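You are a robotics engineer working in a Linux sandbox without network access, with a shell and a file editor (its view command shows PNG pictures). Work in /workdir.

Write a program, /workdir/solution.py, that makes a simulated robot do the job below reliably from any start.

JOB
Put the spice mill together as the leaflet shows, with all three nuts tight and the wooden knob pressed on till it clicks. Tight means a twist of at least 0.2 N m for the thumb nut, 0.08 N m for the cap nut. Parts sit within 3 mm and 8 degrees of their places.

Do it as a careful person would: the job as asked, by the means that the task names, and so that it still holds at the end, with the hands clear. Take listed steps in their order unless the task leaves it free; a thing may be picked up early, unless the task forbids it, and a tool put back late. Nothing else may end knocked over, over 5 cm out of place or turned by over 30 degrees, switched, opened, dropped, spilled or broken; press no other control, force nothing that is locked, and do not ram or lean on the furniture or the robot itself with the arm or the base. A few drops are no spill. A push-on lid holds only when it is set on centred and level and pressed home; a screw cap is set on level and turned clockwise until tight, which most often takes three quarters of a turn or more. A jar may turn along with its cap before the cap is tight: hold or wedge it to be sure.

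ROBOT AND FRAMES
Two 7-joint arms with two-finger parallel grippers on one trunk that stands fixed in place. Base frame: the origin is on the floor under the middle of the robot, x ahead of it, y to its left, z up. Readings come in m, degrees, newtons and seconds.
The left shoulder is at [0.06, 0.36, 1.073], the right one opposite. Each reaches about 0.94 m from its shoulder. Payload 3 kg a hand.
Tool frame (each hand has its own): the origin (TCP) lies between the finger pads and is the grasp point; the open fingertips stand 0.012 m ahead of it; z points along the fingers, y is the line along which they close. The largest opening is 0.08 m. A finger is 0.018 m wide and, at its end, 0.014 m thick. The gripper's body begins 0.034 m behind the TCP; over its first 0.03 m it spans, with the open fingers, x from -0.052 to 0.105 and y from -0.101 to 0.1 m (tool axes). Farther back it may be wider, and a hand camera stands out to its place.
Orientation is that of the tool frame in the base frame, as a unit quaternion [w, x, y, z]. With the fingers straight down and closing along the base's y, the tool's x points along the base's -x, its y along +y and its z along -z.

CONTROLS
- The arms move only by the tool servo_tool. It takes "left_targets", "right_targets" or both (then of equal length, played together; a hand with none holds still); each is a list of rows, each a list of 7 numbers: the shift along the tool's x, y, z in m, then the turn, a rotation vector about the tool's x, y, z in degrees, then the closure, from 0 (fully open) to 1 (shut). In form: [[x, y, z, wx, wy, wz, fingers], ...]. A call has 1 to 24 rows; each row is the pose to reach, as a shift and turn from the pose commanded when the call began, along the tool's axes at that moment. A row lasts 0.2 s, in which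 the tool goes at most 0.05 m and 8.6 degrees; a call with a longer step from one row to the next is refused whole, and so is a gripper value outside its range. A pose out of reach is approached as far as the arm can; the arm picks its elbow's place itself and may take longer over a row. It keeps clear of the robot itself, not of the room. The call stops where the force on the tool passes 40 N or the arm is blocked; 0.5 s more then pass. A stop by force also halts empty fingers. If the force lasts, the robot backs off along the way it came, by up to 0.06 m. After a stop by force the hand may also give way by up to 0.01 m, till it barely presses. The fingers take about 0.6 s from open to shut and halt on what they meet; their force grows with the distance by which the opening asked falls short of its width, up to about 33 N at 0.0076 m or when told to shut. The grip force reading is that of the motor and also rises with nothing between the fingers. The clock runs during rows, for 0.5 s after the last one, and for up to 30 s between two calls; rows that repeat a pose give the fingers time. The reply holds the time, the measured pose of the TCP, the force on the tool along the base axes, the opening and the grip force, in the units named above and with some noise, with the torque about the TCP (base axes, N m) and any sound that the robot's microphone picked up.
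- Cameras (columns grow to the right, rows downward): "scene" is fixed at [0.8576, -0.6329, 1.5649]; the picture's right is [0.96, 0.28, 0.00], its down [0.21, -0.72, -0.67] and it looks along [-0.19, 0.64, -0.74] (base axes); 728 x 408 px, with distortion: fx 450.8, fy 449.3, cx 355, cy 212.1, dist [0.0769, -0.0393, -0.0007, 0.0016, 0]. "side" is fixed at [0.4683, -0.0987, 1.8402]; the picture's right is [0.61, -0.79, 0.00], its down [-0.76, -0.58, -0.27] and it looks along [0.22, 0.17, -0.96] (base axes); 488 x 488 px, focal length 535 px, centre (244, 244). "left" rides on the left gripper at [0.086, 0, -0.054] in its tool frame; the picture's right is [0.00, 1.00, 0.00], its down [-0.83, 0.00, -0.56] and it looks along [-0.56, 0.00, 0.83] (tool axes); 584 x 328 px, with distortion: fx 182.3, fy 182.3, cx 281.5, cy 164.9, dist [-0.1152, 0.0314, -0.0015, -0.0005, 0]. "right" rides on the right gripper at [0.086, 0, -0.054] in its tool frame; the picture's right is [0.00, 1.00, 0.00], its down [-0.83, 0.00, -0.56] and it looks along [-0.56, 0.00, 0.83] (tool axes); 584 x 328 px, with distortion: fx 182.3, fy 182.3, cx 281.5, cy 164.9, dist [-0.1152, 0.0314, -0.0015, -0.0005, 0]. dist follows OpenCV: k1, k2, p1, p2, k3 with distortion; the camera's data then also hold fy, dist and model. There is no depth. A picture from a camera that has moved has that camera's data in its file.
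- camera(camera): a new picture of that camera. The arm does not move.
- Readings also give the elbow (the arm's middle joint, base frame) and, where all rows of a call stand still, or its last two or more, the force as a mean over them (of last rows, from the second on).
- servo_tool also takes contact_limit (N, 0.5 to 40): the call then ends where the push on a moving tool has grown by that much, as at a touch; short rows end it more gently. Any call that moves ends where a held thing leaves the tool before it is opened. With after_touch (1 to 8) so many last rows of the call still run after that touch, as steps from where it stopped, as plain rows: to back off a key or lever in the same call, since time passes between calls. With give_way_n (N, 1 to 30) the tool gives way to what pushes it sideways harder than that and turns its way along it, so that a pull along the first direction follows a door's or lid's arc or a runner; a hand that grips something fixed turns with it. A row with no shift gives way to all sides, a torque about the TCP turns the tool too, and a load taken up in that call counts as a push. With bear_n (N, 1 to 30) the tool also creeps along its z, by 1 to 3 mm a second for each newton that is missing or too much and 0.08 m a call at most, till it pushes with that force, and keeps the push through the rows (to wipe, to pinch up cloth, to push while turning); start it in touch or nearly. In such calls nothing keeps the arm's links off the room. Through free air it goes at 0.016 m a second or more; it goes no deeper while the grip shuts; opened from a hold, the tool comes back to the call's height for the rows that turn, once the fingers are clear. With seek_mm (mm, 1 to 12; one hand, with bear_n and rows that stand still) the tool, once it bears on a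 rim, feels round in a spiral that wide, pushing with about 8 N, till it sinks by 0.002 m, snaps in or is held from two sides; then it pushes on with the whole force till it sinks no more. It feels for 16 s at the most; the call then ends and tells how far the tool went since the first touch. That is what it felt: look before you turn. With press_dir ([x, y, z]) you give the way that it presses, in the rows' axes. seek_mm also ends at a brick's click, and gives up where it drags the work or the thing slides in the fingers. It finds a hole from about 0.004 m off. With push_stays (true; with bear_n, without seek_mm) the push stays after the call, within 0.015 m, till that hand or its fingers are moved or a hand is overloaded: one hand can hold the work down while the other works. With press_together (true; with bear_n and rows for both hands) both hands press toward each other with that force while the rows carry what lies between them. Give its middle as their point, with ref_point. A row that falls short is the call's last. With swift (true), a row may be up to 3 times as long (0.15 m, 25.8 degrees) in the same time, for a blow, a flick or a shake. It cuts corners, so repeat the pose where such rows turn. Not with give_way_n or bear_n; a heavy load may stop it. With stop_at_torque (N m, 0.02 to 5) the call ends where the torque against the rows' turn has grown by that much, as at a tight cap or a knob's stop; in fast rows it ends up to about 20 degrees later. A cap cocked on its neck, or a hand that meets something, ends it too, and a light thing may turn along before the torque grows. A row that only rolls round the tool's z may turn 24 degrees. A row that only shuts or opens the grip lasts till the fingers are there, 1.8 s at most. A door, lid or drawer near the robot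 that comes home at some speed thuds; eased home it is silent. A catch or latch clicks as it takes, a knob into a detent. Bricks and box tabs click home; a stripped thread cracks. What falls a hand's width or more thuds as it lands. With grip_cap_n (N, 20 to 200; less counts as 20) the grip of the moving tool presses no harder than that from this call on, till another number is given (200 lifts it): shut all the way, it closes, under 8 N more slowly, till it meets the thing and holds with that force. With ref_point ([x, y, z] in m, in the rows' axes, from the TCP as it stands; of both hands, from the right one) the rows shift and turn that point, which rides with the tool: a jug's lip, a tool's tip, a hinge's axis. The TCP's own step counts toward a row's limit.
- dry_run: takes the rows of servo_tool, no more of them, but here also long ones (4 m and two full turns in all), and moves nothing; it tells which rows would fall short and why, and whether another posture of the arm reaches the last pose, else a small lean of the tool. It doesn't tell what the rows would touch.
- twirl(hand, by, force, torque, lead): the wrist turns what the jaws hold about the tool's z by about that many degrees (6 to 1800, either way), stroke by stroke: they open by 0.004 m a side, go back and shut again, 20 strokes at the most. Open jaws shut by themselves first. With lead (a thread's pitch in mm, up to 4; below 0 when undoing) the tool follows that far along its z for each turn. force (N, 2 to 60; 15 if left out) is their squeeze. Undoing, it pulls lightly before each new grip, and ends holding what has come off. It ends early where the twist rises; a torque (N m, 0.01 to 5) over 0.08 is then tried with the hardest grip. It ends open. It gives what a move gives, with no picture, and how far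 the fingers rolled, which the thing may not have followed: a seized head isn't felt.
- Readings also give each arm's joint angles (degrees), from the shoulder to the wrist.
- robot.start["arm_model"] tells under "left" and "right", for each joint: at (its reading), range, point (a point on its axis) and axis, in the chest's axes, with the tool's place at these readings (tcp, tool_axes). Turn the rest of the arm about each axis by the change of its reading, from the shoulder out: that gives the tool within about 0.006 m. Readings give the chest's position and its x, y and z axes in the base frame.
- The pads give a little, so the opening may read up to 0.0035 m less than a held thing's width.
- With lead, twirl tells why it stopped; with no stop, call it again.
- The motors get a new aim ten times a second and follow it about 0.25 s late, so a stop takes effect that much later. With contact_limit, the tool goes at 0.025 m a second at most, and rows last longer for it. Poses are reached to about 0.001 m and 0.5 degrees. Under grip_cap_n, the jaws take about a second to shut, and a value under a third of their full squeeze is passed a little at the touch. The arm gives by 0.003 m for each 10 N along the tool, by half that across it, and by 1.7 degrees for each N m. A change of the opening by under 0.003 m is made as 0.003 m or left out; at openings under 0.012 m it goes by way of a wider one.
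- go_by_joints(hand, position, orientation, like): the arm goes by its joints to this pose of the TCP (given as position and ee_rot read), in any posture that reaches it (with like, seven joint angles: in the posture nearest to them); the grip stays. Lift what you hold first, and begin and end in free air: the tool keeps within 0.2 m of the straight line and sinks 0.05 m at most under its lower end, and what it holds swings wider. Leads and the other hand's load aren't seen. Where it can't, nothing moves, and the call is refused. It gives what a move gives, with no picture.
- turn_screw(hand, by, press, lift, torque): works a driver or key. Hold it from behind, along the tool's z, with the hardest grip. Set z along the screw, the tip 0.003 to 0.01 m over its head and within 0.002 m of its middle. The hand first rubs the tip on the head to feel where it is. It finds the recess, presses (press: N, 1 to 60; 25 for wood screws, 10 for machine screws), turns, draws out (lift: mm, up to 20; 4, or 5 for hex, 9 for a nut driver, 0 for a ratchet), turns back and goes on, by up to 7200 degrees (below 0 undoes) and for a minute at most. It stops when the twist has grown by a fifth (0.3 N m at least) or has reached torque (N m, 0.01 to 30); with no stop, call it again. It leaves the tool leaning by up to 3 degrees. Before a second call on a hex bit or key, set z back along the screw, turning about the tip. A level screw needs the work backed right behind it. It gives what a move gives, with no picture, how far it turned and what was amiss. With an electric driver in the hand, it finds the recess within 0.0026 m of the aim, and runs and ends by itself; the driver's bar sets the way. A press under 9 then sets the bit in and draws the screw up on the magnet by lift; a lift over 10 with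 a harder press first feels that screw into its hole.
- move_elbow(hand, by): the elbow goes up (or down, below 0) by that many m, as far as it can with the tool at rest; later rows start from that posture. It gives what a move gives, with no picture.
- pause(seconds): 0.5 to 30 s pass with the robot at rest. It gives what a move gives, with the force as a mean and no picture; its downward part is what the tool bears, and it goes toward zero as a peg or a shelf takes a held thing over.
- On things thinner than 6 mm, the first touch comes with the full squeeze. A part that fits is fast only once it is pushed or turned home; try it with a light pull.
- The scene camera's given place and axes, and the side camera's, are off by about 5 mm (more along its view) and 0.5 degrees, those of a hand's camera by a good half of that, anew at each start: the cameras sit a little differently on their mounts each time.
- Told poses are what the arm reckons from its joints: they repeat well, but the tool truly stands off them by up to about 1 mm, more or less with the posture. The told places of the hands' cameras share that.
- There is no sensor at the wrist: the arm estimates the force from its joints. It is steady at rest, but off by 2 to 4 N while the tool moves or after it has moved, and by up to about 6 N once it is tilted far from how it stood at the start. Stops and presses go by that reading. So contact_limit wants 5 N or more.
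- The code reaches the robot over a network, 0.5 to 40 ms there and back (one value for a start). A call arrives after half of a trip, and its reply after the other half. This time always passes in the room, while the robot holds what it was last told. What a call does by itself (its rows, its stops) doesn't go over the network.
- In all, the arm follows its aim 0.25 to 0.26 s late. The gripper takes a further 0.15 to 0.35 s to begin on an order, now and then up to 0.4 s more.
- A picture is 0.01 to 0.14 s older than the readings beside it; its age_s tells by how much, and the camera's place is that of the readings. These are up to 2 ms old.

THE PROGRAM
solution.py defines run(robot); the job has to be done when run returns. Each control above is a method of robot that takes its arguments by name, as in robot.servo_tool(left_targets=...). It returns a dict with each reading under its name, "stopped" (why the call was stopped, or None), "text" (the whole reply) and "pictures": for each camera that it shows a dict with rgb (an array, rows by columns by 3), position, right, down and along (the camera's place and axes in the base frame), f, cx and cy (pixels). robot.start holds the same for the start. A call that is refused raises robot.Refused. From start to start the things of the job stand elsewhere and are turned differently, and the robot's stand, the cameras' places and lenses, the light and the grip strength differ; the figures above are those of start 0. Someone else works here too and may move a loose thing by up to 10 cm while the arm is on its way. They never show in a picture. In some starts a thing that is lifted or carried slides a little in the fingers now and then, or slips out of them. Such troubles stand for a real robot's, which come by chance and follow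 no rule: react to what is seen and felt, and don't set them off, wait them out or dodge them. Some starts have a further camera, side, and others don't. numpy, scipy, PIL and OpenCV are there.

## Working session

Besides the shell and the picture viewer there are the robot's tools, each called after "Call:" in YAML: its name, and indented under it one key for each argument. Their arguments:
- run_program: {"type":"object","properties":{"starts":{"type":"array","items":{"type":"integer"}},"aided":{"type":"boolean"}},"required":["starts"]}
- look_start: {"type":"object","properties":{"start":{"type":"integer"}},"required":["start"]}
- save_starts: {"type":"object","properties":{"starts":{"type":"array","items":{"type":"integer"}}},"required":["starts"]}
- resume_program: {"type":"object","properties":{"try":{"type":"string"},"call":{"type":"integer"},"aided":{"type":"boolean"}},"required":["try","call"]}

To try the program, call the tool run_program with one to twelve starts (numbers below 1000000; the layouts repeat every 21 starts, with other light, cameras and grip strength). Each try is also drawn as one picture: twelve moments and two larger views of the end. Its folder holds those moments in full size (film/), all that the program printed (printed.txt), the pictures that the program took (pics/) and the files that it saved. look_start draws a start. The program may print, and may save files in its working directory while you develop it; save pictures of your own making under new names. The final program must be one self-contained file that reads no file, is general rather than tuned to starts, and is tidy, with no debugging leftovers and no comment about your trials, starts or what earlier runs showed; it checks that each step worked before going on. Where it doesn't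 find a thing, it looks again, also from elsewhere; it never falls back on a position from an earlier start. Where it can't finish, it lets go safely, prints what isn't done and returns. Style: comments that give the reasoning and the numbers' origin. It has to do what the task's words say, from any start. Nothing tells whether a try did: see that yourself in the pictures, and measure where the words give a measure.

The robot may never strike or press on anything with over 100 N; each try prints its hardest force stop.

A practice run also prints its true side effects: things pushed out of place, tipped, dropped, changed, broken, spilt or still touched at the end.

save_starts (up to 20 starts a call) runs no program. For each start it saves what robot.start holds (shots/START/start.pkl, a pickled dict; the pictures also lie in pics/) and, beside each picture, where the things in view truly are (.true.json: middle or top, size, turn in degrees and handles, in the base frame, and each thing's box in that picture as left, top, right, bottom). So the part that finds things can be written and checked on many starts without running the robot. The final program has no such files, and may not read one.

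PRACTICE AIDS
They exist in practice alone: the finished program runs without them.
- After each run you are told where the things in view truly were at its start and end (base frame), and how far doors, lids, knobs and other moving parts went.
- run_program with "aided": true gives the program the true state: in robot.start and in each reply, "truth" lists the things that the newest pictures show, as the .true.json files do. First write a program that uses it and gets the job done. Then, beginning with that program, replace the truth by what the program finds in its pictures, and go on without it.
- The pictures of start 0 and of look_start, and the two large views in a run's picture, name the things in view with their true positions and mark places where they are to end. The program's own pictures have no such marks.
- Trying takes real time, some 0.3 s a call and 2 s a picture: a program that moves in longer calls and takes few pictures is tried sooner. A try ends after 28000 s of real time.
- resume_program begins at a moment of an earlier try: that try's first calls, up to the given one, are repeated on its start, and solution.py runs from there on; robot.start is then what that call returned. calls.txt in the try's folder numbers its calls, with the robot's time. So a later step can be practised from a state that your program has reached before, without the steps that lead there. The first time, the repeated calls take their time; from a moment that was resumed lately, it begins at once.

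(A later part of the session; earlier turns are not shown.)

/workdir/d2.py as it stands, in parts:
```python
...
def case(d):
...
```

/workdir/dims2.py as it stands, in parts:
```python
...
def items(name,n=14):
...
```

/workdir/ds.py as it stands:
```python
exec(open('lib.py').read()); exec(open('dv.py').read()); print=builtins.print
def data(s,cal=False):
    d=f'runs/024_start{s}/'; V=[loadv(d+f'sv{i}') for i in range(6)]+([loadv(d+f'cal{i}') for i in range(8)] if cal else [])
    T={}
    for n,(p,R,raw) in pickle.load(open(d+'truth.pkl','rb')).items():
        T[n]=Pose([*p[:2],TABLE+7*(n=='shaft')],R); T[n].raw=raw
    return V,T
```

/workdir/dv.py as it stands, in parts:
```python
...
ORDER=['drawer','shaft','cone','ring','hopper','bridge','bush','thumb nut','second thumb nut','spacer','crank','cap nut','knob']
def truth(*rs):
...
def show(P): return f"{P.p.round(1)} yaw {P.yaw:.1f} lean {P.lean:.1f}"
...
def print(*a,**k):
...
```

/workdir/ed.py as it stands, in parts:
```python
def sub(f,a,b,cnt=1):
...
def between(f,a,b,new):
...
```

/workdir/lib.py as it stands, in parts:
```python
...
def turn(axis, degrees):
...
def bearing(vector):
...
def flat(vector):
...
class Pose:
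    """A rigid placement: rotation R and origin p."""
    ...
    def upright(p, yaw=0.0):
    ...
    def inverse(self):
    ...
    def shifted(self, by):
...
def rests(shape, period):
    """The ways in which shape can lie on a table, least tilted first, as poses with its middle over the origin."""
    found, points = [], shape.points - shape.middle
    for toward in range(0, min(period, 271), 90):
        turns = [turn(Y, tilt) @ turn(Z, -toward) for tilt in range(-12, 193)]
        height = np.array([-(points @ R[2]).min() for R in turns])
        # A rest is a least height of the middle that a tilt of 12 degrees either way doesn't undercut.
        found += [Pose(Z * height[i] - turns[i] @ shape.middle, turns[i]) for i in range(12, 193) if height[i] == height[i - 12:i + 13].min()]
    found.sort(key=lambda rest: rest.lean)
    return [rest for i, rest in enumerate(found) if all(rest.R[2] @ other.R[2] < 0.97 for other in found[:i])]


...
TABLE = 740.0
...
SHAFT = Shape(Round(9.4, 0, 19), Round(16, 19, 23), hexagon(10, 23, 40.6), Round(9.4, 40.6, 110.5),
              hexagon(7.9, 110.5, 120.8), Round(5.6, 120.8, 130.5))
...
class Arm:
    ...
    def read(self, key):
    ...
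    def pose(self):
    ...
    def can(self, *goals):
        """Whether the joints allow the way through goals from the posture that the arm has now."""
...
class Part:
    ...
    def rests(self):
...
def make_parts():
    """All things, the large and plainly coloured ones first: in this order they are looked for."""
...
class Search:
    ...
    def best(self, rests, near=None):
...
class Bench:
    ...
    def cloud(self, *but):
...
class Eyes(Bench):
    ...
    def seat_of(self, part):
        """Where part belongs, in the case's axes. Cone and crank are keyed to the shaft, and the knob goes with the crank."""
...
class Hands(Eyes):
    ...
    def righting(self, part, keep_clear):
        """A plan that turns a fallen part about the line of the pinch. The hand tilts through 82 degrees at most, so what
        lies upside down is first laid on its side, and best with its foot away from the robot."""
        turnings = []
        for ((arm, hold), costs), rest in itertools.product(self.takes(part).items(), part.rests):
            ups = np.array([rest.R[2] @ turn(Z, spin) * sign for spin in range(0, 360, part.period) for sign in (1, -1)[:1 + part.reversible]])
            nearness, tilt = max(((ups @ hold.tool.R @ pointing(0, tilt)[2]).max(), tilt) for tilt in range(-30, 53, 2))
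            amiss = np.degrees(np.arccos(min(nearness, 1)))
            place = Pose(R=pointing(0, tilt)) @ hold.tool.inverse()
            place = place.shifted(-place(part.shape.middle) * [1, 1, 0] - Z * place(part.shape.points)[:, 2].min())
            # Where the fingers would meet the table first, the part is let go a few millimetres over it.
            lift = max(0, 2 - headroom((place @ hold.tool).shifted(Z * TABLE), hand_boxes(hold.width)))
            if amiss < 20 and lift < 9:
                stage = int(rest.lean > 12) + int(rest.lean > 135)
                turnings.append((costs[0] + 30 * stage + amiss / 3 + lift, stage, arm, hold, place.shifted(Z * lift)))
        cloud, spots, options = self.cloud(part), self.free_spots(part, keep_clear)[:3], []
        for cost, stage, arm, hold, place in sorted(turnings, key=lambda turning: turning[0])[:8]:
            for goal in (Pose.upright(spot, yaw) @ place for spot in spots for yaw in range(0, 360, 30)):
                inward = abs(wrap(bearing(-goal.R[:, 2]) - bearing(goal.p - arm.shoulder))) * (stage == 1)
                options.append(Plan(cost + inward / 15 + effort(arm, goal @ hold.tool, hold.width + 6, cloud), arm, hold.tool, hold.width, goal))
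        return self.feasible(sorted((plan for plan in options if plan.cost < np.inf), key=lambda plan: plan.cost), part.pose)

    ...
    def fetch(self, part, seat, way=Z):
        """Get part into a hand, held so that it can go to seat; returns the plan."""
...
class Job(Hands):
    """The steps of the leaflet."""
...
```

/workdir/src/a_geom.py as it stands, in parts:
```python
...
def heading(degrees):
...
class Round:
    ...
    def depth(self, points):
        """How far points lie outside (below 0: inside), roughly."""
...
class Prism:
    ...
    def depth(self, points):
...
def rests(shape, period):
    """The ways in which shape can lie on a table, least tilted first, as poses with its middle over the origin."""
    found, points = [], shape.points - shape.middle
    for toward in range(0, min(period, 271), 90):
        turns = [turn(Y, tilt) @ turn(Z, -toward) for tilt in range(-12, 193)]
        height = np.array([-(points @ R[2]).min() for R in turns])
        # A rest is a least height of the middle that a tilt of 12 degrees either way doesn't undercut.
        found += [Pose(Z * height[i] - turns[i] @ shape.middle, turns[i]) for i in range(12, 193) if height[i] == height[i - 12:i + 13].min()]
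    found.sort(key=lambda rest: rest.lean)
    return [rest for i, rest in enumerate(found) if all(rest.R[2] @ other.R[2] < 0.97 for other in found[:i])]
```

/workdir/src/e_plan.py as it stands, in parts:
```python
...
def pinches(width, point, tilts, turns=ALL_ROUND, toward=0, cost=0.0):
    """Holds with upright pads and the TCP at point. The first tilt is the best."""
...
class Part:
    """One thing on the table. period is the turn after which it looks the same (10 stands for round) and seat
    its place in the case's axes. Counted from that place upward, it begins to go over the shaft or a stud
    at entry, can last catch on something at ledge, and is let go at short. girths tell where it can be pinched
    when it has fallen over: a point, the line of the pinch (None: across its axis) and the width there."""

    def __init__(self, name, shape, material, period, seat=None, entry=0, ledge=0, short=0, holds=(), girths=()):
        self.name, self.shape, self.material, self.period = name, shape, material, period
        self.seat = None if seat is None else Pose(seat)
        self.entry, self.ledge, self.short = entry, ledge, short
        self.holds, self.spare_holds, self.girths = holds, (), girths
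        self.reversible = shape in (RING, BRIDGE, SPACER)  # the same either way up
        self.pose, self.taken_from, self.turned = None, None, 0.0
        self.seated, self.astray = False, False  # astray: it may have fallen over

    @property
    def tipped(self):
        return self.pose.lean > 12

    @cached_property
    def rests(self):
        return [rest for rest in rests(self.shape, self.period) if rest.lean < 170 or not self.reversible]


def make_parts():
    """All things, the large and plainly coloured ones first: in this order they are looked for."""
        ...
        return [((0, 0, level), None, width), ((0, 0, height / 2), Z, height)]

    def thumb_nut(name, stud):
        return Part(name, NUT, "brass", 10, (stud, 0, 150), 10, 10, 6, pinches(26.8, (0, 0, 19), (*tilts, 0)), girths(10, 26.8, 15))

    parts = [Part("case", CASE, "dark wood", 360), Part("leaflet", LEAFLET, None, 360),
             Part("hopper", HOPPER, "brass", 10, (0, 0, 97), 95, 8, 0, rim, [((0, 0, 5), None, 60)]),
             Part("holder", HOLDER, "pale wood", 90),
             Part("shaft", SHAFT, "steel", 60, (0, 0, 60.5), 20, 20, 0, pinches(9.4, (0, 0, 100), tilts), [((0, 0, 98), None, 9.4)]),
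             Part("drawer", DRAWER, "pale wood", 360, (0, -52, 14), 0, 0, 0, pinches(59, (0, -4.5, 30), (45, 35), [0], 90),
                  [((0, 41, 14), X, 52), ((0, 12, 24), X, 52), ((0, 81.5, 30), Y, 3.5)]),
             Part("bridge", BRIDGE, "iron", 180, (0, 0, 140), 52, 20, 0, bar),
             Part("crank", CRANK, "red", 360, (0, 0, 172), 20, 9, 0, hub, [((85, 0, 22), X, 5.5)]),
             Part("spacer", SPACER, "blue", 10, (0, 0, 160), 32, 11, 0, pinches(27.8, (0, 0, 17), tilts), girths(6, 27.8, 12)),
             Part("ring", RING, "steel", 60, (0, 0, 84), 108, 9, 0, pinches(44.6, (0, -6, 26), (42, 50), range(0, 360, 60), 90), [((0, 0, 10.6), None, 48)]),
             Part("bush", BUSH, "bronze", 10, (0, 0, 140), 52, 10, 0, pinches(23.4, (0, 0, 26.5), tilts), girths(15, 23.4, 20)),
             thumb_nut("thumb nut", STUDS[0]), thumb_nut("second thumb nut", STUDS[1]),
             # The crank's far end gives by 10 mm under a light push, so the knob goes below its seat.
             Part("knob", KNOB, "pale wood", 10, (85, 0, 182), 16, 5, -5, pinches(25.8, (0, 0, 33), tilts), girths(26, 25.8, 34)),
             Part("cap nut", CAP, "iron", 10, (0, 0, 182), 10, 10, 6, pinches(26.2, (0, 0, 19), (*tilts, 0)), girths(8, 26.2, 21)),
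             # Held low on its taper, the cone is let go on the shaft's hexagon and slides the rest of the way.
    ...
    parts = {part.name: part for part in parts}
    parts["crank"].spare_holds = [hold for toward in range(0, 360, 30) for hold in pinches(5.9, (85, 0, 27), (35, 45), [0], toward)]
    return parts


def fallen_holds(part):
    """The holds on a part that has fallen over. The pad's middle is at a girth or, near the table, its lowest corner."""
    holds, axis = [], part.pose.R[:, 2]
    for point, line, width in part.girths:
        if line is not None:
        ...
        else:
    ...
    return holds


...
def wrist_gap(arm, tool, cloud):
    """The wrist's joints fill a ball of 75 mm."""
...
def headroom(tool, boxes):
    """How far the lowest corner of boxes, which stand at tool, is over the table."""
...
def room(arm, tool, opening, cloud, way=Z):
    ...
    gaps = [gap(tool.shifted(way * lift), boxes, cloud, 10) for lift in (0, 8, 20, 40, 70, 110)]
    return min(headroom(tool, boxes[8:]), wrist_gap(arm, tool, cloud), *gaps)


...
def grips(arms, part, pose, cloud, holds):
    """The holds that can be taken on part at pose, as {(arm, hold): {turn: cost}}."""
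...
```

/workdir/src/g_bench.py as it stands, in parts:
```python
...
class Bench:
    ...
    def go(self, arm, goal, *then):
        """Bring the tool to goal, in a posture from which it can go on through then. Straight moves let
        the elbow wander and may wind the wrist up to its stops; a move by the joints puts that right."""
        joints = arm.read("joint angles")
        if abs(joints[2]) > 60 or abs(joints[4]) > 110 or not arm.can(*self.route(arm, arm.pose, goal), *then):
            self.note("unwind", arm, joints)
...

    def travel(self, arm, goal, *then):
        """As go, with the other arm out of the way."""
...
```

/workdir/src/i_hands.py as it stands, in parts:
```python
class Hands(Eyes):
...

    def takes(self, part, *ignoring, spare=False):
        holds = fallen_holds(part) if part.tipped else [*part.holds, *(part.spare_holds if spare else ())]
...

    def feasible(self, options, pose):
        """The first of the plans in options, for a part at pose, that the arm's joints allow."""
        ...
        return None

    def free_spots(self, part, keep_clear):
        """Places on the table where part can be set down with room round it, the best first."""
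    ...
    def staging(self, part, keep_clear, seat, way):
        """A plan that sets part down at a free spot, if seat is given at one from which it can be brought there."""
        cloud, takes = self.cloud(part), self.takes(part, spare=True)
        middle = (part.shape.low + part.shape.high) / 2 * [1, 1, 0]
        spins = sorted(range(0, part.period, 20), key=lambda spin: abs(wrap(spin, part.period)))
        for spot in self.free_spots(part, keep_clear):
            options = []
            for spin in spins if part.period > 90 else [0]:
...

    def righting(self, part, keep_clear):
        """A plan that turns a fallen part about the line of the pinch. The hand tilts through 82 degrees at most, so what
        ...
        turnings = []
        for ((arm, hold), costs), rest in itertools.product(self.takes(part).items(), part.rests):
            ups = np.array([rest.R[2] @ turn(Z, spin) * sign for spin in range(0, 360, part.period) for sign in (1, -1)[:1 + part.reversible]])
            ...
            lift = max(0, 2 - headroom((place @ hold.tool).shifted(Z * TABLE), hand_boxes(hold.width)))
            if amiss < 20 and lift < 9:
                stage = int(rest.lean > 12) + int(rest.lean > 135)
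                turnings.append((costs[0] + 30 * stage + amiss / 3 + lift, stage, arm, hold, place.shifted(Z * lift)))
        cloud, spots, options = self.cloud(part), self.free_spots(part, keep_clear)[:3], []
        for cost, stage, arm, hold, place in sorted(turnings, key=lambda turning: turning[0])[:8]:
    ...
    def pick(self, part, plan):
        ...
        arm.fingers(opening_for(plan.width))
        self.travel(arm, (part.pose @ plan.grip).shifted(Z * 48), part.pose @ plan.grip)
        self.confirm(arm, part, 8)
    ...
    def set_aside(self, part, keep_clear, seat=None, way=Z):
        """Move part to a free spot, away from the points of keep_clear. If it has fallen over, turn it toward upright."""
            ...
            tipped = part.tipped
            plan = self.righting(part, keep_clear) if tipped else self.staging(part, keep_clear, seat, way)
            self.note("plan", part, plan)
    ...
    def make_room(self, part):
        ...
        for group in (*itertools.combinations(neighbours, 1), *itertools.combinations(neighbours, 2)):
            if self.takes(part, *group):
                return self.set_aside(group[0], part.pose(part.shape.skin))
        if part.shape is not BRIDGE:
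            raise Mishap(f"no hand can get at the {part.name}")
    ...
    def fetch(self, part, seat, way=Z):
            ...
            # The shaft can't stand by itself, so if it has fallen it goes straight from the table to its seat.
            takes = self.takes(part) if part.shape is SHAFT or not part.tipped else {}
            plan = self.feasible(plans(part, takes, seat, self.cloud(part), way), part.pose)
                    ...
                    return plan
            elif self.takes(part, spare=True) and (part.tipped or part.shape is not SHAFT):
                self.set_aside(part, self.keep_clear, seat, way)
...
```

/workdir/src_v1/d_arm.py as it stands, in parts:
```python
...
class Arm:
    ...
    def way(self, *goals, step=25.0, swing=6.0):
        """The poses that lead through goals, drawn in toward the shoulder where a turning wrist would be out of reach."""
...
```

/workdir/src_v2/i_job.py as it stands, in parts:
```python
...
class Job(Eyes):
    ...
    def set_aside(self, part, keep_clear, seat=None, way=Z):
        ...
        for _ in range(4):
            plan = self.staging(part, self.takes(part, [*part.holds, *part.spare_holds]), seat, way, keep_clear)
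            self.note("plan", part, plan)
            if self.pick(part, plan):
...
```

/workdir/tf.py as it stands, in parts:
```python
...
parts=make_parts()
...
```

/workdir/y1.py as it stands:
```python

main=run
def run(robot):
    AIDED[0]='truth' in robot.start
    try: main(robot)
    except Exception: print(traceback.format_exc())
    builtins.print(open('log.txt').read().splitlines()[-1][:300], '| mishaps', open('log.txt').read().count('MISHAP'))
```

```bash
cd /workdir && cat > t3.py <<'EOF'
# offline: is there a plan for each part in each layout?
exec(open('lib.py').read()); exec(open('dv.py').read()); del print
import types,glob,sys
def mkjob(s):
    d=pickle.load(open(f'shots/{s}/start.pkl','rb')); rb=types.SimpleNamespace(start=d); job=Job(rb)
    T=truth(*[{'truth':(lambda j:j if isinstance(j,list) else j.get('things') or j.get('truth'))(json.load(open(f)))} for f in glob.glob(f'shots/{s}/pics/*.true.json')])
    for n,p in job.parts.items():
        if n in T: p.pose=Pose.upright([*T[n].p[:2],TABLE+7*(n=='shaft')],T[n].yaw)
    job.parts['leaflet'].pose=T['leaflet']@Pose([0,-96.5,0],turn(X,-30)); job.parts['leaflet'].pose.p[2]=TABLE
    if job.parts['holder'].pose is None and 'shaft' in T: job.parts['holder'].pose=Pose.upright([*T['shaft'].p[:2],TABLE],T['shaft'].yaw)
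    job.ground=Delaunay(job.cloud(job.parts['leaflet'])[::20,:2]); job.note=lambda *a:None
    return job,T
def fake(job,out):
    def pick(part,plan): plan.arm.load=part; plan.arm.held=plan.grip.inverse(); job.last=plan; part.taken_from=part.pose; part.pose=None; return True
    def set_down(arm,goal): p=arm.load; p.pose=goal; arm.load=None; out.append(f'({p.name} aside {job.last.cost:.0f} lean {goal.lean:.0f})')
    def rake(bar): bar.pose=bar.pose.shifted(-X*50); out.append('(rake)')
    def examine(part,near):
        P=part.pose; best=max(((rest,k) for rest in part.rests for k in range(0,360,part.period)),key=lambda o:max((o[0].R[2]@turn(Z,o[1])*s)@P.R[2] for s in (1,-1)[:1+part.reversible]))[0]
        yaw=P.yaw if best.lean<5 else bearing(P.R[:,2])-bearing(best.R[:,2]) if best.lean<175 else 0
        part.pose=Pose.upright([*near[:2],TABLE],yaw)@best
    job.pick,job.set_down,job.rake,job.examine=pick,set_down,rake,examine
if __name__=='__main__':
  for s in map(int,sys.argv[1:]):
    job,T=mkjob(s); out=[]; fake(job,out); t0=time.time()
    if s in (4,5,7,10,11,13,15,16,18,19): job.case.pose=job.case.pose.shifted([-20,5,0])
    for n in ORDER:
        p=job.parts[n]
        if p.pose is None: out.append(n+' unseen'); continue
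        goal=job.case.pose@job.seat_of(p)
        try: plan=job.fetch(p,goal.shifted(Z*p.short)) if n!='drawer' else job.fetch(p,job.case.pose@p.seat.shifted(-Y*14),-job.case.pose.R[:,1])
        except Mishap as e: out.append(f'!!!{e}'); p.pose=goal; p.seated=True; continue
        plan.arm.load=None; p.pose=goal; p.seated=True
        if plan.cost>9: out.append(f'{n} {plan.cost:.0f}')
    print(s,f'{time.time()-t0:.0f}s',' '.join(out),flush=True)
EOF
(python3 t3.py $(seq 0 10) > tmp/a.txt 2>&1 &); python3 t3.py $(seq 11 20) > tmp/b.txt 2>&1; sleep 15; cat tmp/a.txt tmp/b.txt
```

```text
Traceback (most recent call last):
  File "/workdir/t3.py", line 24, in <module>
    job,T=mkjob(s); out=[]; fake(job,out); t0=time.time()
          ~~~~~^^^
  File "/workdir/t3.py", line 9, in mkjob
    job.parts['leaflet'].pose=T['leaflet']@Pose([0,-96.5,0],turn(X,-30)); job.parts['leaflet'].pose.p[2]=TABLE
                              ~^^^^^^^^^^^
KeyError: 'leaflet'
Traceback (most recent call last):
  File "/workdir/t3.py", line 24, in <module>
    job,T=mkjob(s); out=[]; fake(job,out); t0=time.time()
          ~~~~~^^^
  File "/workdir/t3.py", line 9, in mkjob
    job.parts['leaflet'].pose=T['leaflet']@Pose([0,-96.5,0],turn(X,-30)); job.parts['leaflet'].pose.p[2]=TABLE
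                              ~^^^^^^^^^^^
KeyError: 'leaflet'
```

```bash
cd /workdir && python3 - <<'EOF'
exec(open('ds.py').read())
for s in range(12):
    T={n:Pose(p,R) for n,(p,R,raw) in pickle.load(open(f'runs/024_start{s}/truth.pkl','rb')).items()}
    print(s, show(T['leaflet']) if 'leaflet' in T else None, show(T['case']))
EOF
```

```text
0 [1010.  -21.  740.] yaw -84.0 lean 0.0 [765.  87. 740.] yaw -102.0 lean 0.0
1 [1007.  -29.  740.] yaw -84.0 lean 0.0 [764.  73. 740.] yaw -93.0 lean 0.0
2 [996.  65. 740.] yaw -88.0 lean 0.0 [784.  86. 740.] yaw -116.0 lean 0.0
3 [1009.  108.  740.] yaw -90.0 lean 0.0 [743.  70. 740.] yaw -105.0 lean 0.0
4 [1011.   23.  740.] yaw -92.0 lean 0.0 [781.  46. 740.] yaw -77.0 lean 0.0
5 [995.  14. 740.] yaw -86.0 lean 0.0 [753.  57. 740.] yaw -62.0 lean 0.0
6 [1017.   12.  740.] yaw -87.0 lean 0.0 [777.  89. 740.] yaw -90.0 lean 0.0
7 [1026.   24.  740.] yaw -90.0 lean 0.0 [804.  91. 740.] yaw -88.0 lean 0.0
8 [1005.   69.  740.] yaw -86.0 lean 0.0 [751.  73. 740.] yaw -98.0 lean 0.0
9 [1002.   69.  740.] yaw -88.0 lean 0.0 [755.  69. 740.] yaw -78.0 lean 0.0
10 [997.  66. 740.] yaw -85.0 lean 0.0 [785.  53. 740.] yaw -77.0 lean 0.0
11 [1012.   45.  740.] yaw -88.0 lean 0.0 [795.  34. 740.] yaw -101.0 lean 0.0
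```

```bash
cd /workdir && sed -i "s/job.parts\['leaflet'\].pose=T\['leaflet'\]@/job.parts['leaflet'].pose=T.get('leaflet',Pose.upright([1008,40,740],-87))@/" t3.py && (python3 t3.py $(seq 0 10) > tmp/a.txt 2>&1 &); cd /workdir; python3 t3.py $(seq 11 20) > tmp/b.txt 2>&1; sleep 15; cat tmp/a.txt tmp/b.txt
```

```text
0 16s bridge 9
1 39s (crank aside 1 lean 0)
2 12s 
3 15s (rake)
4 33s (rake) (crank aside 0 lean 0)
5 16s 
6 19s (rake) (bridge aside 8 lean 0)
7 15s (rake) (bridge aside 6 lean 0)
11 16s 
12 23s (cone aside 5 lean 0) (bridge aside 7 lean 0) bridge 11
13 16s (hopper aside 0 lean 0) (rake) bridge 11
14 14s cone 11 bridge 10
15 18s (bridge aside 7 lean 0)
16 18s (rake) (bridge aside 3 lean 0)
17 13s bridge 12
18 14s (rake) bridge 10
19 16s cone 12 (bridge aside 7 lean 0)
20 21s (hopper aside 1 lean 0) (cone aside 7 lean 0) (rake) bridge 11
```

```bash
cd /workdir && cat tmp/a.txt | tail -3; cat lib.py dv.py y1.py > solution.py; cat > t4.py <<'EOF'
__name__='x'; exec(open('t3.py').read())
rng=np.random.default_rng(int(sys.argv[1]))
for n in sys.argv[2:]:
  for ri in range(len(make_parts()[n].rests)):
    for rep in range(2):
      s=int(rng.integers(21)); job,T=mkjob(s); out=[]; fake(job,out); t0=time.time(); p=job.parts[n]; rest=p.rests[ri]
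      if rest.lean<1: continue
      for m in ORDER[:ORDER.index(n)]: q=job.parts[m]; q.pose=job.case.pose@job.seat_of(q); q.seated=True
      tree=cKDTree(job.cloud(p)[:,:2])
      while True:
        P=Pose.upright([rng.uniform(600,880),rng.uniform(-300,380),TABLE],rng.uniform(0,360))@rest
        if tree.query(P(p.shape.skin)[:,:2])[0].min()>5 and flat(P.p-job.case.pose.p)>70: break
      p.pose=P; goal=job.case.pose@job.seat_of(p)
      try: plan=job.fetch(p,goal.shifted(Z*p.short)) if n!='drawer' else job.fetch(p,job.case.pose@p.seat.shifted(-Y*14),-job.case.pose.R[:,1]); out.append(f'ok {plan.cost:.0f} tilt {180-(plan.goal@plan.grip).lean:.0f}')
      except Mishap as e: out.append(f'!!!{e}')
      print(s,n,f'lean {rest.lean:.0f} at {P.p[:2].round()} foot {bearing(-P.R[:,2]):.0f} {time.time()-t0:.0f}s',' '.join(out),flush=True)
EOF
(python3 t4.py 1 drawer shaft cone ring hopper crank > tmp/a.txt 2>&1 &); python3 t4.py 2 bush "thumb nut" spacer "cap nut" knob > tmp/b.txt 2>&1; sleep 30; cat tmp/a.txt tmp/b.txt
```

```text
7 15s (rake) (bridge aside 6 lean 0)
8 19s 
9 14s bridge 10
15 drawer lean 90 at [750. 279.] foot -33 3s (drawer aside 6 lean 8) !!!no hand can get at the drawer
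19 drawer lean 90 at [696. -25.] foot -132 5s (drawer aside 33 lean 90) (drawer aside 6 lean 8) !!!no 10 20s bridge 11
he drawer
8 drawer lean 90 at [886. 198.] foot 15 0s !!!no hand can get at the drawer
8 drawer lean 90 at [607. 150.] foot 127 3s (drawer aside 34 lean 91) (drawer aside 6 lean 8) ok 2 tilt 45
4 drawer lean 90 at [855. 189.] foot 103 0s !!!no hand can get at the drawer
12 drawer lean 90 at [619. 240.] foot -111 1s !!!no hand can get at the drawer
10 drawer lean 175 at [710. 322.] foot -28 3s (drawer aside 43 lean 108) (drawer aside 6 lean 10) !!!no hand can get at the drawer
1 drawer lean 175 at [686. 276.] foot -157 3s (drawer aside 37 lean 93) (drawer aside 6 lean 10) ok 3 tilt 35
16 shaft lean 92 at [671.  92.] foot -43 0s ok 4 tilt 57
17 shaft lean 92 at [677.  17.] foot -109 2s !!!no hand can get at the shaft
1 cone lean 99 at [ 672. -261.] foot -87 3s (cone aside 19 lean 19) ok 3 tilt 42
5 cone lean 99 at [814. -55.] foot -19 29s (spacer aside 0 lean 0) (spacer aside 0 lean 0) (spacer aside 0 lean 0) (spacer aside 0 lean 0) (spacer aside 0 lean 0) (spacer aside 0 lean 0) (spacer aside 0 lean 0) (spacer aside 0 lean 0) (spacer aside 0 lean 0) (spacer aside 0 lean 0) (spacer aside 0 lean 0) (spacer aside 0 lean 0) !!!the cone could not be taken
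12 cone lean 180 at [688. -87.] foot 28 6s (cone aside 47 lean 100) (cone aside 20 lean 17) ok 3 tilt 42
7 cone lean 180 at [872. 227.] foot 105 2s !!!no hand can get at the cone
14 ring lean 90 at [868. 169.] foot 0 2s (ring aside 30 lean 90) (ring aside 12 lean 8) ok 4 tilt 42
12 ring lean 90 at [619.  22.] foot -103 2s (ring aside 10 lean 170) ok 4 tilt 50
19 hopper lean 75 at [627. 179.] foot -112 6s (hopper aside 34 lean 75) (hopper aside 31 lean 74) (hopper aside 31 lean 74) (hopper aside 31 lean 74) (hopper aside 31 lean 74) (hopper aside 31 lean 74) (hopper aside 31 lean 74) (hopper aside 31 lean 74) (hopper aside 31 lean 74) (hopper aside 31 lean 74) (hopper aside 31 lean 74) (hopper aside 31 lean 74) !!!the hopper could not be taken
10 hopper lean 75 at [724. 378.] foot 45 6s (hopper aside 31 lean 75) (hopper aside 30 lean 75) (hopper aside 30 lean 75) (hopper aside 30 lean 75) (hopper aside 30 lean 75) (hopper aside 30 lean 75) (hopper aside 30 lean 75) (hopper aside 30 lean 75) (hopper aside 30 lean 75) (hopper aside 30 lean 75) (hopper aside 30 lean 75) (hopper aside 30 lean 75) !!!the hopper could not be taken
16 hopper lean 180 at [746. -90.] foot -38 29s (hopper aside 60 lean 180) (hopper aside 60 lean 180) (hopper aside 60 lean 180) (hopper aside 60 lean 180) (hopper aside 60 lean 180) (hopper aside 60 lean 180) (hopper aside 60 lean 180) (hopper aside 60 lean 180) (hopper aside 60 lean 180) (hopper aside 60 lean 180) (hopper aside 60 lean 180) (hopper aside 60 lean 180) !!!the hopper could not be taken
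14 hopper lean 180 at [605.  35.] foot 170 24s (hopper aside 60 lean 180) (hopper aside 60 lean 180) (hopper aside 60 lean 180) (hopper aside 60 lean 180) (hopper aside 60 lean 180) (hopper aside 60 lean 180) (hopper aside 60 lean 180) (hopper aside 60 lean 180) (hopper aside 60 lean 180) (hopper aside 60 lean 180) (hopper aside 60 lean 180) (hopper aside 60 lean 180) !!!the hopper could not be taken
10 crank lean 90 at [600. -55.] foot 180 3s (crank aside 7 lean 8) ok 6 tilt 0
15 crank lean 90 at [701. 251.] foot 38 3s (crank aside 10 lean 10) ok 4 tilt 10
4 crank lean 90 at [738. -51.] foot 94 0s !!!no hand can get at the crank
16 crank lean 90 at [639.  26.] foot -46 3s (crank aside 8 lean 10) ok 6 tilt 10
20 crank lean 120 at [736. 211.] foot 38 4s (crank aside 31 lean 90) (crank aside 11 lean 8) ok 4 tilt 0
10 crank lean 120 at [642. 227.] foot -90 4s (crank aside 35 lean 90) (crank aside 10 lean 8) ok 2 tilt 10
11 crank lean 120 at [640. 195.] foot 25 3s (crank aside 31 lean 90) (crank aside 11 lean 8) ok 6 tilt 10
1 crank lean 120 at [673. 322.] foot -124 4s (crank aside 34 lean 90) (crank aside 10 lean 8) ok 3 tilt 0
14 crank lean 170 at [647. 150.] foot -81 5s (crank aside 33 lean 119) (crank aside 31 lean 90) (crank aside 10 lean 8) ok 4 tilt 0
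10 crank lean 170 at [ 620. -303.] foot -117 6s (crank aside 33 lean 119) (crank aside 30 lean 90) (crank aside 7 lean 10) ok 4 tilt 10
2 bush lean 68 at [ 836. -232.] foot 36 6s (bush aside 4 lean 3) ok 3 tilt 35
6 bush lean 68 at [ 794. -176.] foot -160 7s (bush aside 13 lean 16) ok 3 tilt 35
11 bush lean 180 at [721. 155.] foot -28 33s (bush aside 61 lean 180) (bush aside 61 lean 180) (bush aside 61 lean 180) (bush aside 61 lean 180) (bush aside 61 lean 180) (bush aside 61 lean 180) (bush aside 61 lean 180) (bush aside 61 lean 180) (bush aside 61 lean 180) (bush aside 61 lean 180) (bush aside 61 lean 180) (bush aside 61 lean 180) !!!the bush could not be taken
5 bush lean 180 at [777. 358.] foot 66 36s (bush aside 61 lean 180) (bush aside 61 lean 180) (bush aside 61 lean 180) (bush aside 61 lean 180) (bush aside 61 lean 180) (bush aside 61 lean 180) (bush aside 61 lean 180) (bush aside 61 lean 180) (bush aside 61 lean 180) (bush aside 61 lean 180) (bush aside 61 lean 180) (bush aside 61 lean 180) !!!the bush could not be taken
0 thumb nut lean 90 at [810. -80.] foot 153 9s (thumb nut aside 35 lean 89) (thumb nut aside 31 lean 90) (thumb nut aside 15 lean 10) ok 0 tilt 35
3 thumb nut lean 90 at [726. 167.] foot -141 3s !!!no hand can get at the thumb nut
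10 thumb nut lean 180 at [656. 301.] foot 65 6s (thumb nut aside 39 lean 100) (thumb nut aside 18 lean 8) ok 0 tilt 35
2 thumb nut lean 180 at [723. 307.] foot 41 7s (thumb nut aside 40 lean 100) (thumb nut aside 20 lean 8) ok 1 tilt 35
9 spacer lean 90 at [800. -69.] foot 8 5s (spacer aside 35 lean 90) (spacer aside 18 lean 10) ok 0 tilt 35
10 spacer lean 90 at [ 655. -233.] foot -166 4s (spacer aside 18 lean 8) ok 0 tilt 35
12 cap nut lean 90 at [871. 115.] foot 96 0s !!!no hand can get at the cap nut
9 cap nut lean 90 at [ 708. -177.] foot -118 7s (cap nut aside 33 lean 90) (cap nut aside 20 lean 8) ok 0 tilt 35
10 cap nut lean 180 at [ 769. -223.] foot -173 5s (cap nut aside 45 lean 100) (cap nut aside 23 lean 8) ok 1 tilt 35
3 cap nut lean 180 at [ 833. -232.] foot -18 4s (cap nut aside 47 lean 100) (cap nut aside 15 lean 10) ok 0 tilt 35
12 knob lean 81 at [741. 359.] foot 90 4s (knob aside 8 lean 16) ok 0 tilt 35
13 knob lean 81 at [ 878. -126.] foot 68 2s (knob aside 8 lean 1) ok 0 tilt 35
20 knob lean 180 at [612. -99.] foot 154 8s (knob aside 44 lean 100) (knob aside 6 lean 16) ok 0 tilt 35
11 knob lean 180 at [ 820. -291.] foot -73 5s (knob aside 45 lean 100) (knob aside 6 lean 16) ok 0 tilt 35
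```

```bash
cd /workdir && cat > e_.py <<'EOF'
from ed import *
sub('a_geom.py','''    @property
    def middle(self):
        return self.skin.mean(0)
''','''    @cached_property
    def middle(self):
        """The centre of gravity."""
        grid = self.low + (self.high - self.low) * (np.indices((40, 40, 40)).reshape(3, -1).T + 0.5) / 40
        return grid[self.depth(grid) < 0].mean(0)
''')
sub('a_geom.py','''a tilt of 12 degrees either way''','''a tilt of 8 degrees either way''')
sub('a_geom.py','height[i - 12:i + 13]','height[i - 8:i + 9]')
sub('a_geom.py','range(-12, 193)]','range(-8, 189)]')
sub('a_geom.py','for i in range(12, 193)','for i in range(8, 189)')
sub('e_plan.py','''pinches(9.4, (0, 0, 100), tilts), [((0, 0, 98), None, 9.4)]),''','''pinches(9.4, (0, 0, 100), tilts),
                  [((0, 0, level), None, 9.4) for level in (98, 62, 8)]),''')
sub('e_plan.py','''    return parts


def fallen''','''    parts["drawer"].spare_holds = [hold for toward in (90, 270) for y in (25, 70) for hold in pinches(52, (0, y, 31), (20, 0, 40), [0], toward)]
    return parts


def fallen''')
sub('e_plan.py','''    return min(headroom(tool, boxes[8:]), wrist_gap(arm, tool, cloud), *gaps)''','''    # The fingertips are meant to come within 1.5 mm of the table.
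    tips = np.inf if headroom(tool, boxes[:8]) > 0.5 else 0
    return min(tips, headroom(tool, boxes[8:]), wrist_gap(arm, tool, cloud), *gaps)''')
between('i_hands.py','    def takes(self','    def feasible','''    def takes(self, part, holds, *ignoring):
        return grips(self.arms, part, part.pose, self.cloud(part, *ignoring), holds)

    def within_grasp(self, part, *ignoring):
        return bool(self.takes(part, [*part.holds, *part.spare_holds, *fallen_holds(part)], *ignoring))

''')
sub('e_plan.py','''    for point, line, width in part.girths:''','''    for point, line, width in part.girths if part.tipped else ():''')
sub('i_hands.py','self.takes(part, spare=True)\n        middle','self.takes(part, [*part.holds, *part.spare_holds])\n        middle')
sub('i_hands.py','for spot in self.free_spots(part, keep_clear):\n            options = []','for spot in self.free_spots(part, keep_clear) if takes and part.shape is not SHAFT else ():\n            options = []')
sub('i_hands.py','itertools.product(self.takes(part).items()','itertools.product(self.takes(part, fallen_holds(part)).items()')
sub('i_hands.py','''            if amiss < 20 and lift < 9:
                stage = int(rest.lean > 12) + int(rest.lean > 135)
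''','''            stage = int(rest.lean > 12) + int(rest.lean > 135)
            if amiss < (35 if stage else 20) and lift < 9:
''')
sub('i_hands.py','plan = self.righting(part, keep_clear) if tipped else self.staging(part, keep_clear, seat, way)','plan = self.staging(part, keep_clear, seat, way) or (self.righting(part, keep_clear) if tipped else None)')
sub('i_hands.py','''            if self.takes(part, *group):
                return self.set_aside(group[0], part.pose(part.shape.skin))
''','''            if self.within_grasp(part, *group):
                around = np.vstack([part.pose(part.shape.skin[::5]) + heading(way) * 45 for way in range(0, 360, 45)])
                return [self.set_aside(other, np.vstack([around, self.keep_clear])) for other in group]
''')
sub('i_hands.py','''takes = self.takes(part) if part.shape is SHAFT or not part.tipped else {}''','''takes = self.takes(part, fallen_holds(part) if part.shape is SHAFT and part.tipped else [] if part.tipped else part.holds)''')
sub('i_hands.py','elif self.takes(part, spare=True) and','elif self.within_grasp(part) and')
sub('i_hands.py','''        self.travel(arm, (part.pose @ plan.grip).shifted(Z * 48), part.pose @ plan.grip)''','''        taking, placing = part.pose @ plan.grip, plan.goal @ plan.grip
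        self.travel(arm, taking.shifted(Z * 48), taking, placing.shifted(Z * part.entry), placing)''')
sub('g_bench.py','''        if abs(joints[2]) > 60 or abs(joints[4]) > 110 or not arm.can(''','''        wound = abs(joints[2]) > 60 or abs(joints[4]) > 110
        if wound and not arm.load or not arm.can(''')
sub('g_bench.py','''a move by the joints puts that right."""''','''a move by the joints puts that right.
        That move goes high, so with a load it is made only if there is no other way."""''')
EOF
python3 e_.py && ./mk.sh && python3 tf.py | sed 's/np.float64//g' | tail -12; (python3 t4.py 1 drawer shaft cone ring hopper > tmp/a.txt 2>&1 &); python3 t4.py 2 bush "thumb nut" spacer "cap nut" knob > tmp/b.txt 2>&1; sleep 30; cat tmp/a.txt tmp/b.txt | cut -c1-230
```

```text
shaft [(0, [0.0, 0.0, 1.0], (58.5)), (92, [-1.0, 0.0, -0.0], (6.8))]
drawer [(0, [0.0, 0.0, 1.0], (18.0)), (90, [-1.0, 0.0, 0.0], (29.5)), (90, [-0.0, -1.0, 0.0], (59.9)), (90, [1.0, -0.0, 0.0], (29.5)), (175, [-0.0, -0.1, -1.0], (23.1))]
bridge [(0, [0.0, 0.0, 1.0], (5.0)), (90, [-1.0, 0.0, 0.0], (62.8)), (90, [-0.0, -1.0, 0.0], (13.0)), (180, [-0.0, 0.0, -1.0], (5.0))]
crank [(0, [0.0, 0.0, 1.0], (4.9)), (90, [-1.0, 0.0, 0.0], (53.5)), (90, [-0.0, -1.0, 0.0], (12.1)), (90, [1.0, -0.0, 0.0], (53.4)), (90, [0.0, 1.0, 0.0], (12.1)), (120, [-0.0, -0.9, -0.5], (13.1)), (120, [0.0, 0.9, -0.5], (13.1)), (170, [0.2, -0.0, -1.0], (14.3))]
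spacer [(0, [0.0, 0.0, 1.0], (6.0)), (90, [-1.0, 0.0, 0.0], (13.9)), (180, [-0.0, 0.0, -1.0], (6.0))]
ring [(0, [0.0, 0.0, 1.0], (10.8)), (90, [-1.0, 0.0, 0.0], (22.3)), (180, [-0.0, 0.0, -1.0], (10.6))]
bush [(0, [0.0, 0.0, 1.0], (12.7)), (68, [-0.9, 0.0, 0.4], (12.0)), (90, [-1.0, 0.0, 0.0], (11.9)), (180, [-0.0, 0.0, -1.0], (7.4))]
thumb nut [(0, [0.0, 0.0, 1.0], (9.0)), (90, [-1.0, 0.0, 0.0], (13.4)), (180, [-0.0, 0.0, -1.0], (6.0))]
second thumb nut [(0, [0.0, 0.0, 1.0], (9.0)), (90, [-1.0, 0.0, 0.0], (13.4)), (180, [-0.0, 0.0, -1.0], (6.0))]
knob [(0, [0.0, 0.0, 1.0], (19.0)), (81, [-1.0, 0.0, 0.2], (12.4)), (180, [-0.0, 0.0, -1.0], (15.0))]
cap nut [(0, [0.0, 0.0, 1.0], (9.7)), (90, [-1.0, 0.0, 0.0], (13.1)), (125, [-0.8, 0.0, -0.6], (14.3)), (180, [-0.0, 0.0, -1.0], (11.3))]
cone [(0, [0.0, 0.0, 1.0], (10.8)), (99, [-1.0, 0.0, -0.2], (12.8)), (180, [-0.0, 0.0, -1.0], (13.7))]
15 drawer lean 90 at [746. 273.] foot -33 4s (drawer aside 6 lean 8) (drawer aside 3 lean 0) ok 2 tilt 45
19 drawer lean 90 at [690. -20.] foot -132 3s (drawer aside 33 lean 90) (drawer aside 6 lean 8) (drawer aside 2 lean 0) ok 2 tilt 45
8 drawer lean 90 at [887. 197.] foot 15 1s !!!no hand can get at the drawer
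8 drawer lean 90 at [607. 150.] foot 127 2s (drawer aside 34 lean 91) (drawer aside 4 lean 0) ok 2 tilt 45
4 drawer lean 90 at [848. 187.] foot 103 0s !!!no hand can get at the drawer
12 drawer lean 90 at [626. 237.] foot -111 0s !!!no hand can get at the drawer
10 drawer lean 175 at [716. 318.] foot -28 7s (drawer aside 37 lean 95) (drawer aside 7 lean 8) ok 3 tilt 45
1 drawer lean 175 at [679. 274.] foot -157 3s (drawer aside 36 lean 93) (drawer aside 4 lean 0) ok 2 tilt 45
9 shaft lean 92 at [691. 274.] foot 71 3s (shaft aside 33 lean 91) ok 10 tilt 57
3 shaft lean 92 at [ 718. -208.] foot 2 1s ok 4 tilt 57
20 cone lean 99 at [873. -37.] foot -74 0s !!!no hand can get at the cone
6 cone lean 99 at [ 838. -205.] foot 84 6s (cone aside 32 lean 99) (cone aside 15 lean 19) ok 2 tilt 42
14 cone lean 180 at [ 710. -142.] foot 123 6s (cone aside 39 lean 115) (cone aside 16 lean 19) ok 3 tilt 50
3 cone lean 180 at [709. 363.] foot 45 6s (cone aside 39 lean 115) (cone aside 19 lean 17) ok 3 tilt 42
12 ring lean 90 at [656. 383.] foot 93 2s (ring aside 7 lean 10) ok 4 tilt 50
10 ring lean 90 at [709. 129.] foot -43 2s (ring aside 9 lean 10) ok 3 tilt 50
14 hopper lean 74 at [588.  39.] foot 170 3s (hopper aside 33 lean 74) (hopper aside 3 lean 0) ok 1 tilt 43
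10 hopper lean 74 at [696. 203.] foot -21 3s (hopper aside 2 lean 0) ok 0 tilt 43
15 hopper lean 180 at [ 853. -289.] foot -71 4s (hopper aside 49 lean 98) (hopper aside 1 lean 0) ok 0 tilt 43
4 hopper lean 180 at [702. 217.] foot -170 4s (hopper aside 40 lean 100) (hopper aside 2 lean 0) ok 0 tilt 43
2 bush lean 68 at [ 837. -231.] foot 36 3s (bush aside 7 lean 0) ok 4 tilt 35
6 bush lean 68 at [688. 152.] foot 22 7s (bush aside 4 lean 0) ok 3 tilt 35
5 bush lean 90 at [732. 149.] foot -28 4s !!!no hand can get at the bush
3 bush lean 90 at [782. 369.] foot 66 3s (bush aside 8 lean 10) ok 3 tilt 35
7 bush lean 180 at [ 630. -229.] foot -107 9s (bush aside 48 lean 100) (bush aside 33 lean 90) (bush aside 11 lean 10) ok 3 tilt 35
8 bush lean 180 at [848. 162.] foot 126 2s !!!no hand can get at the bush
9 thumb nut lean 90 at [730. 313.] foot 41 4s (thumb nut aside 14 lean 10) ok 0 tilt 35
8 thumb nut lean 90 at [835.  47.] foot 69 2s !!!no hand can get at the thumb nut
13 thumb nut lean 180 at [ 746. -153.] foot -144 7s (thumb nut aside 43 lean 115) (thumb nut aside 13 lean 10) ok 0 tilt 35
7 thumb nut lean 180 at [611. 177.] foot -16 7s (thumb nut aside 42 lean 100) (thumb nut aside 15 lean 10) ok 1 tilt 35
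6 spacer lean 90 at [713. 365.] foot 33 3s (spacer aside 17 lean 10) ok 0 tilt 35
17 spacer lean 90 at [812. -29.] foot -109 3s (spacer aside 21 lean 172) ok 0 tilt 35
10 cap nut lean 90 at [ 759. -225.] foot -173 4s (cap nut aside 33 lean 90) (cap nut aside 23 lean 8) ok 1 tilt 35
3 cap nut lean 90 at [ 843. -235.] foot -18 2s (cap nut aside 15 lean 10) ok 0 tilt 35
11 cap nut lean 125 at [741. 348.] foot -98 4s (cap nut aside 34 lean 90) (cap nut aside 19 lean 8) ok 0 tilt 35
10 cap nut lean 125 at [681. 338.] foot 102 20s (cap nut aside 32 lean 125) (cap nut aside 30 lean 125) (cap nut aside 30 lean 125) (cap nut aside 30 lean 125) (cap nut aside 30 lean 125) (cap nut aside 30 lean 125) (cap nut aside
1 cap nut lean 180 at [ 683. -293.] foot 118 8s (cap nut aside 32 lean 125) (cap nut aside 31 lean 90) (cap nut aside 17 lean 10) ok 0 tilt 35
0 cap nut lean 180 at [ 631. -261.] foot 173 6s (cap nut aside 32 lean 125) (cap nut aside 31 lean 125) (cap nut aside 31 lean 90) (cap nut aside 20 lean 8) ok 0 tilt 35
5 knob lean 81 at [626. -49.] foot -48 5s (knob aside 5 lean 1) ok 0 tilt 35
6 knob lean 81 at [ 735. -310.] foot -127 2s (knob aside 10 lean 16) ok 0 tilt 35
20 knob lean 180 at [723. -94.] foot 41 7s (knob aside 46 lean 115) (knob aside 6 lean 16) ok 0 tilt 35
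4 knob lean 180 at [680. 319.] foot 166 5s (knob aside 44 lean 100) (knob aside 7 lean 16) ok 0 tilt 35
```

```bash
cd /workdir && cat > e_.py <<'EOF'
from ed import *
between('a_geom.py','        # A rest is a least','    found.sort','''        # A rest is a least height of the middle, which a tilt of 8 degrees either way raises by a hundredth or more.
        found += [Pose(Z * height[i] - turns[i] @ shape.middle, turns[i]) for i in range(8, 189)
                  if height[i] == height[i - 8:i + 9].min() and min(height[i - 8], height[i + 8]) > 1.011 * height[i]]
''')
sub('i_hands.py','costs[0] + 30 * stage + amiss','costs[0] + 20 * stage + rest.lean / 8 + amiss')
EOF
python3 e_.py && ./mk.sh && python3 tf.py | sed 's/np.float64//g;s/\[[-0-9., ]*\], //g' ; cat lib.py dv.py y1.py > solution.py
```

```text
case [(0, (42.9)), (98, (69.7)), (98, (69.7)), (100, (57.4)), (100, (59.6)), (180, (117.1))]
leaflet [(0, (153.0)), (90, (210.0)), (90, (2.0)), (90, (210.0)), (90, (2.0)), (180, (153.0))]
hopper [(0, (17.5)), (74, (33.5)), (180, (24.2))]
holder [(0, (13.0)), (90, (30.0)), (180, (13.1))]
shaft [(92, (6.8))]
drawer [(0, (18.0)), (90, (29.5)), (90, (59.9)), (90, (29.5)), (175, (23.1))]
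bridge [(0, (5.0)), (90, (13.0)), (180, (5.0))]
crank [(0, (4.9)), (90, (12.1)), (90, (12.1)), (170, (14.3))]
spacer [(0, (6.0)), (90, (13.9)), (180, (6.0))]
ring [(0, (10.8)), (90, (22.3)), (180, (10.6))]
bush [(0, (12.7)), (68, (12.0)), (90, (11.9)), (180, (7.4))]
thumb nut [(0, (9.0)), (90, (13.4)), (180, (6.0))]
second thumb nut [(0, (9.0)), (90, (13.4)), (180, (6.0))]
knob [(0, (19.0)), (81, (12.4)), (180, (15.0))]
cap nut [(0, (9.7)), (90, (13.1)), (180, (11.3))]
cone [(0, (10.8)), (99, (12.8)), (180, (13.7))]
```

Call:
run_program:
  starts: [12,2]
  aided: true

```text
start 12: the program ran to its end; ended at 1822 s after 954 calls; force stops 0; side effects: none; picture: runs/030_start12/film.png
truly, at the start (base frame, m): mill case middle [0.758, 0.096, 0.82], turned -81.0 degrees; spice drawer middle [0.68, 0.249, 0.761], turned -93.0 degrees; mill shaft middle [0.807, 0.235, 0.813], turned -112.0 degrees; cone burr middle [0.754, 0.332, 0.752], turned -117.0 degrees; ring burr middle [0.688, 0.324, 0.75], turned -88.0 degrees; brass hopper middle [0.837, 0.358, 0.761], turned -87.0 degrees; iron bridge middle [0.829, -0.134, 0.745], turned -96.0 degrees; bronze bush middle [0.874, -0.036, 0.75], turned -125.0 degrees; spacer ring middle [0.707, -0.038, 0.746], turned -114.0 degrees; crank arm middle [0.613, -0.043, 0.753], turned -80.0 degrees; thumb nut middle [0.716, -0.226, 0.748], turned -71.0 degrees; thumb nut middle [0.798, -0.294, 0.748], turned -125.0 degrees; cap nut middle [0.782, -0.239, 0.751], turned -59.0 degrees; wooden knob middle [0.627, -0.163, 0.757], turned -73.0 degrees; shaft holder middle [0.807, 0.235, 0.753], turned -112.0 degrees
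truly, at the end (base frame, m): mill case middle [0.758, 0.096, 0.82], turned -81.0 degrees; spice drawer middle [0.735, 0.092, 0.775], turned -81.0 degrees; mill shaft middle [0.758, 0.096, 0.866], turned -153.0 degrees; cone burr middle [0.758, 0.096, 0.836], turned -155.0 degrees; brass hopper middle [0.758, 0.096, 0.858], turned -59.0 degrees; iron bridge middle [0.758, 0.096, 0.885], turned -81.0 degrees; bronze bush middle [0.759, 0.096, 0.89], turned -126.0 degrees; spacer ring middle [0.759, 0.095, 0.906], turned -180.0 degrees; crank arm middle [0.766, 0.054, 0.925], turned -81.0 degrees; thumb nut middle [0.765, 0.046, 0.897], turned -72.0 degrees; thumb nut middle [0.75, 0.145, 0.897], turned -145.0 degrees; cap nut middle [0.759, 0.095, 0.933], turned -49.0 degrees; wooden knob middle [0.627, -0.163, 0.757], turned -73.0 degrees; star knob middle [0.67, 0.695, 0.751], turned -90.0 degrees; shaft holder middle [0.808, 0.234, 0.753], turned -112.0 degrees
not done: turn the crank along the bridge; set the knob on; press the knob home; check the crank's turn | mishaps 8

start 2: the program ran to its end; ended at 1433 s after 879 calls; force stops 0; side effects: none; picture: runs/030_start2/film.png
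truly, at the start (base frame, m): mill case middle [0.784, 0.086, 0.82], turned -116.0 degrees; spice drawer middle [0.65, 0.25, 0.761], turned -97.0 degrees; mill shaft middle [0.797, 0.249, 0.813], turned -100.0 degrees; cone burr middle [0.765, 0.325, 0.752], turned -93.0 degrees; ring burr middle [0.611, 0.336, 0.75], turned -82.0 degrees; brass hopper middle [0.85, 0.395, 0.761], turned -74.0 degrees; iron bridge middle [0.836, -0.162, 0.745], turned -103.0 degrees; bronze bush middle [0.816, -0.058, 0.75], turned -84.0 degrees; spacer ring middle [0.675, -0.166, 0.746], turned -114.0 degrees; crank arm middle [0.604, -0.069, 0.753], turned -61.0 degrees; thumb nut middle [0.711, -0.24, 0.748], turned -96.0 degrees; thumb nut middle [0.738, -0.306, 0.748], turned -114.0 degrees; cap nut middle [0.905, -0.232, 0.751], turned -96.0 degrees; wooden knob middle [0.616, -0.157, 0.757], turned -61.0 degrees
truly, at the end (base frame, m): mill case middle [0.784, 0.085, 0.82], turned -116.0 degrees; spice drawer middle [0.762, 0.095, 0.775], turned -116.0 degrees; mill shaft middle [0.784, 0.085, 0.866], turned -113.0 degrees; cone burr middle [0.784, 0.085, 0.836], turned -116.0 degrees; brass hopper middle [0.783, 0.085, 0.858], turned -89.0 degrees; iron bridge middle [0.783, 0.085, 0.885], turned -115.0 degrees; spacer ring middle [0.784, 0.085, 0.906], turned -80.0 degrees; crank arm middle [0.768, 0.045, 0.921], turned -112.0 degrees; thumb nut middle [0.762, 0.04, 0.897], turned -96.0 degrees; thumb nut middle [0.805, 0.131, 0.897], turned -96.0 degrees; cap nut middle [0.905, -0.232, 0.751], turned -96.0 degrees; wooden knob middle [0.616, -0.157, 0.757], turned -61.0 degrees; shaft holder middle [0.797, 0.249, 0.753], turned -100.0 degrees; star knob middle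 [0.67, 0.695, 0.751], turned -90.0 degrees
not done: mount the crank; mount the cap nut; tighten the cap nut; turn the crank along the bridge; set the knob on; press the knob home; check the crank's turn | mishaps 9
```

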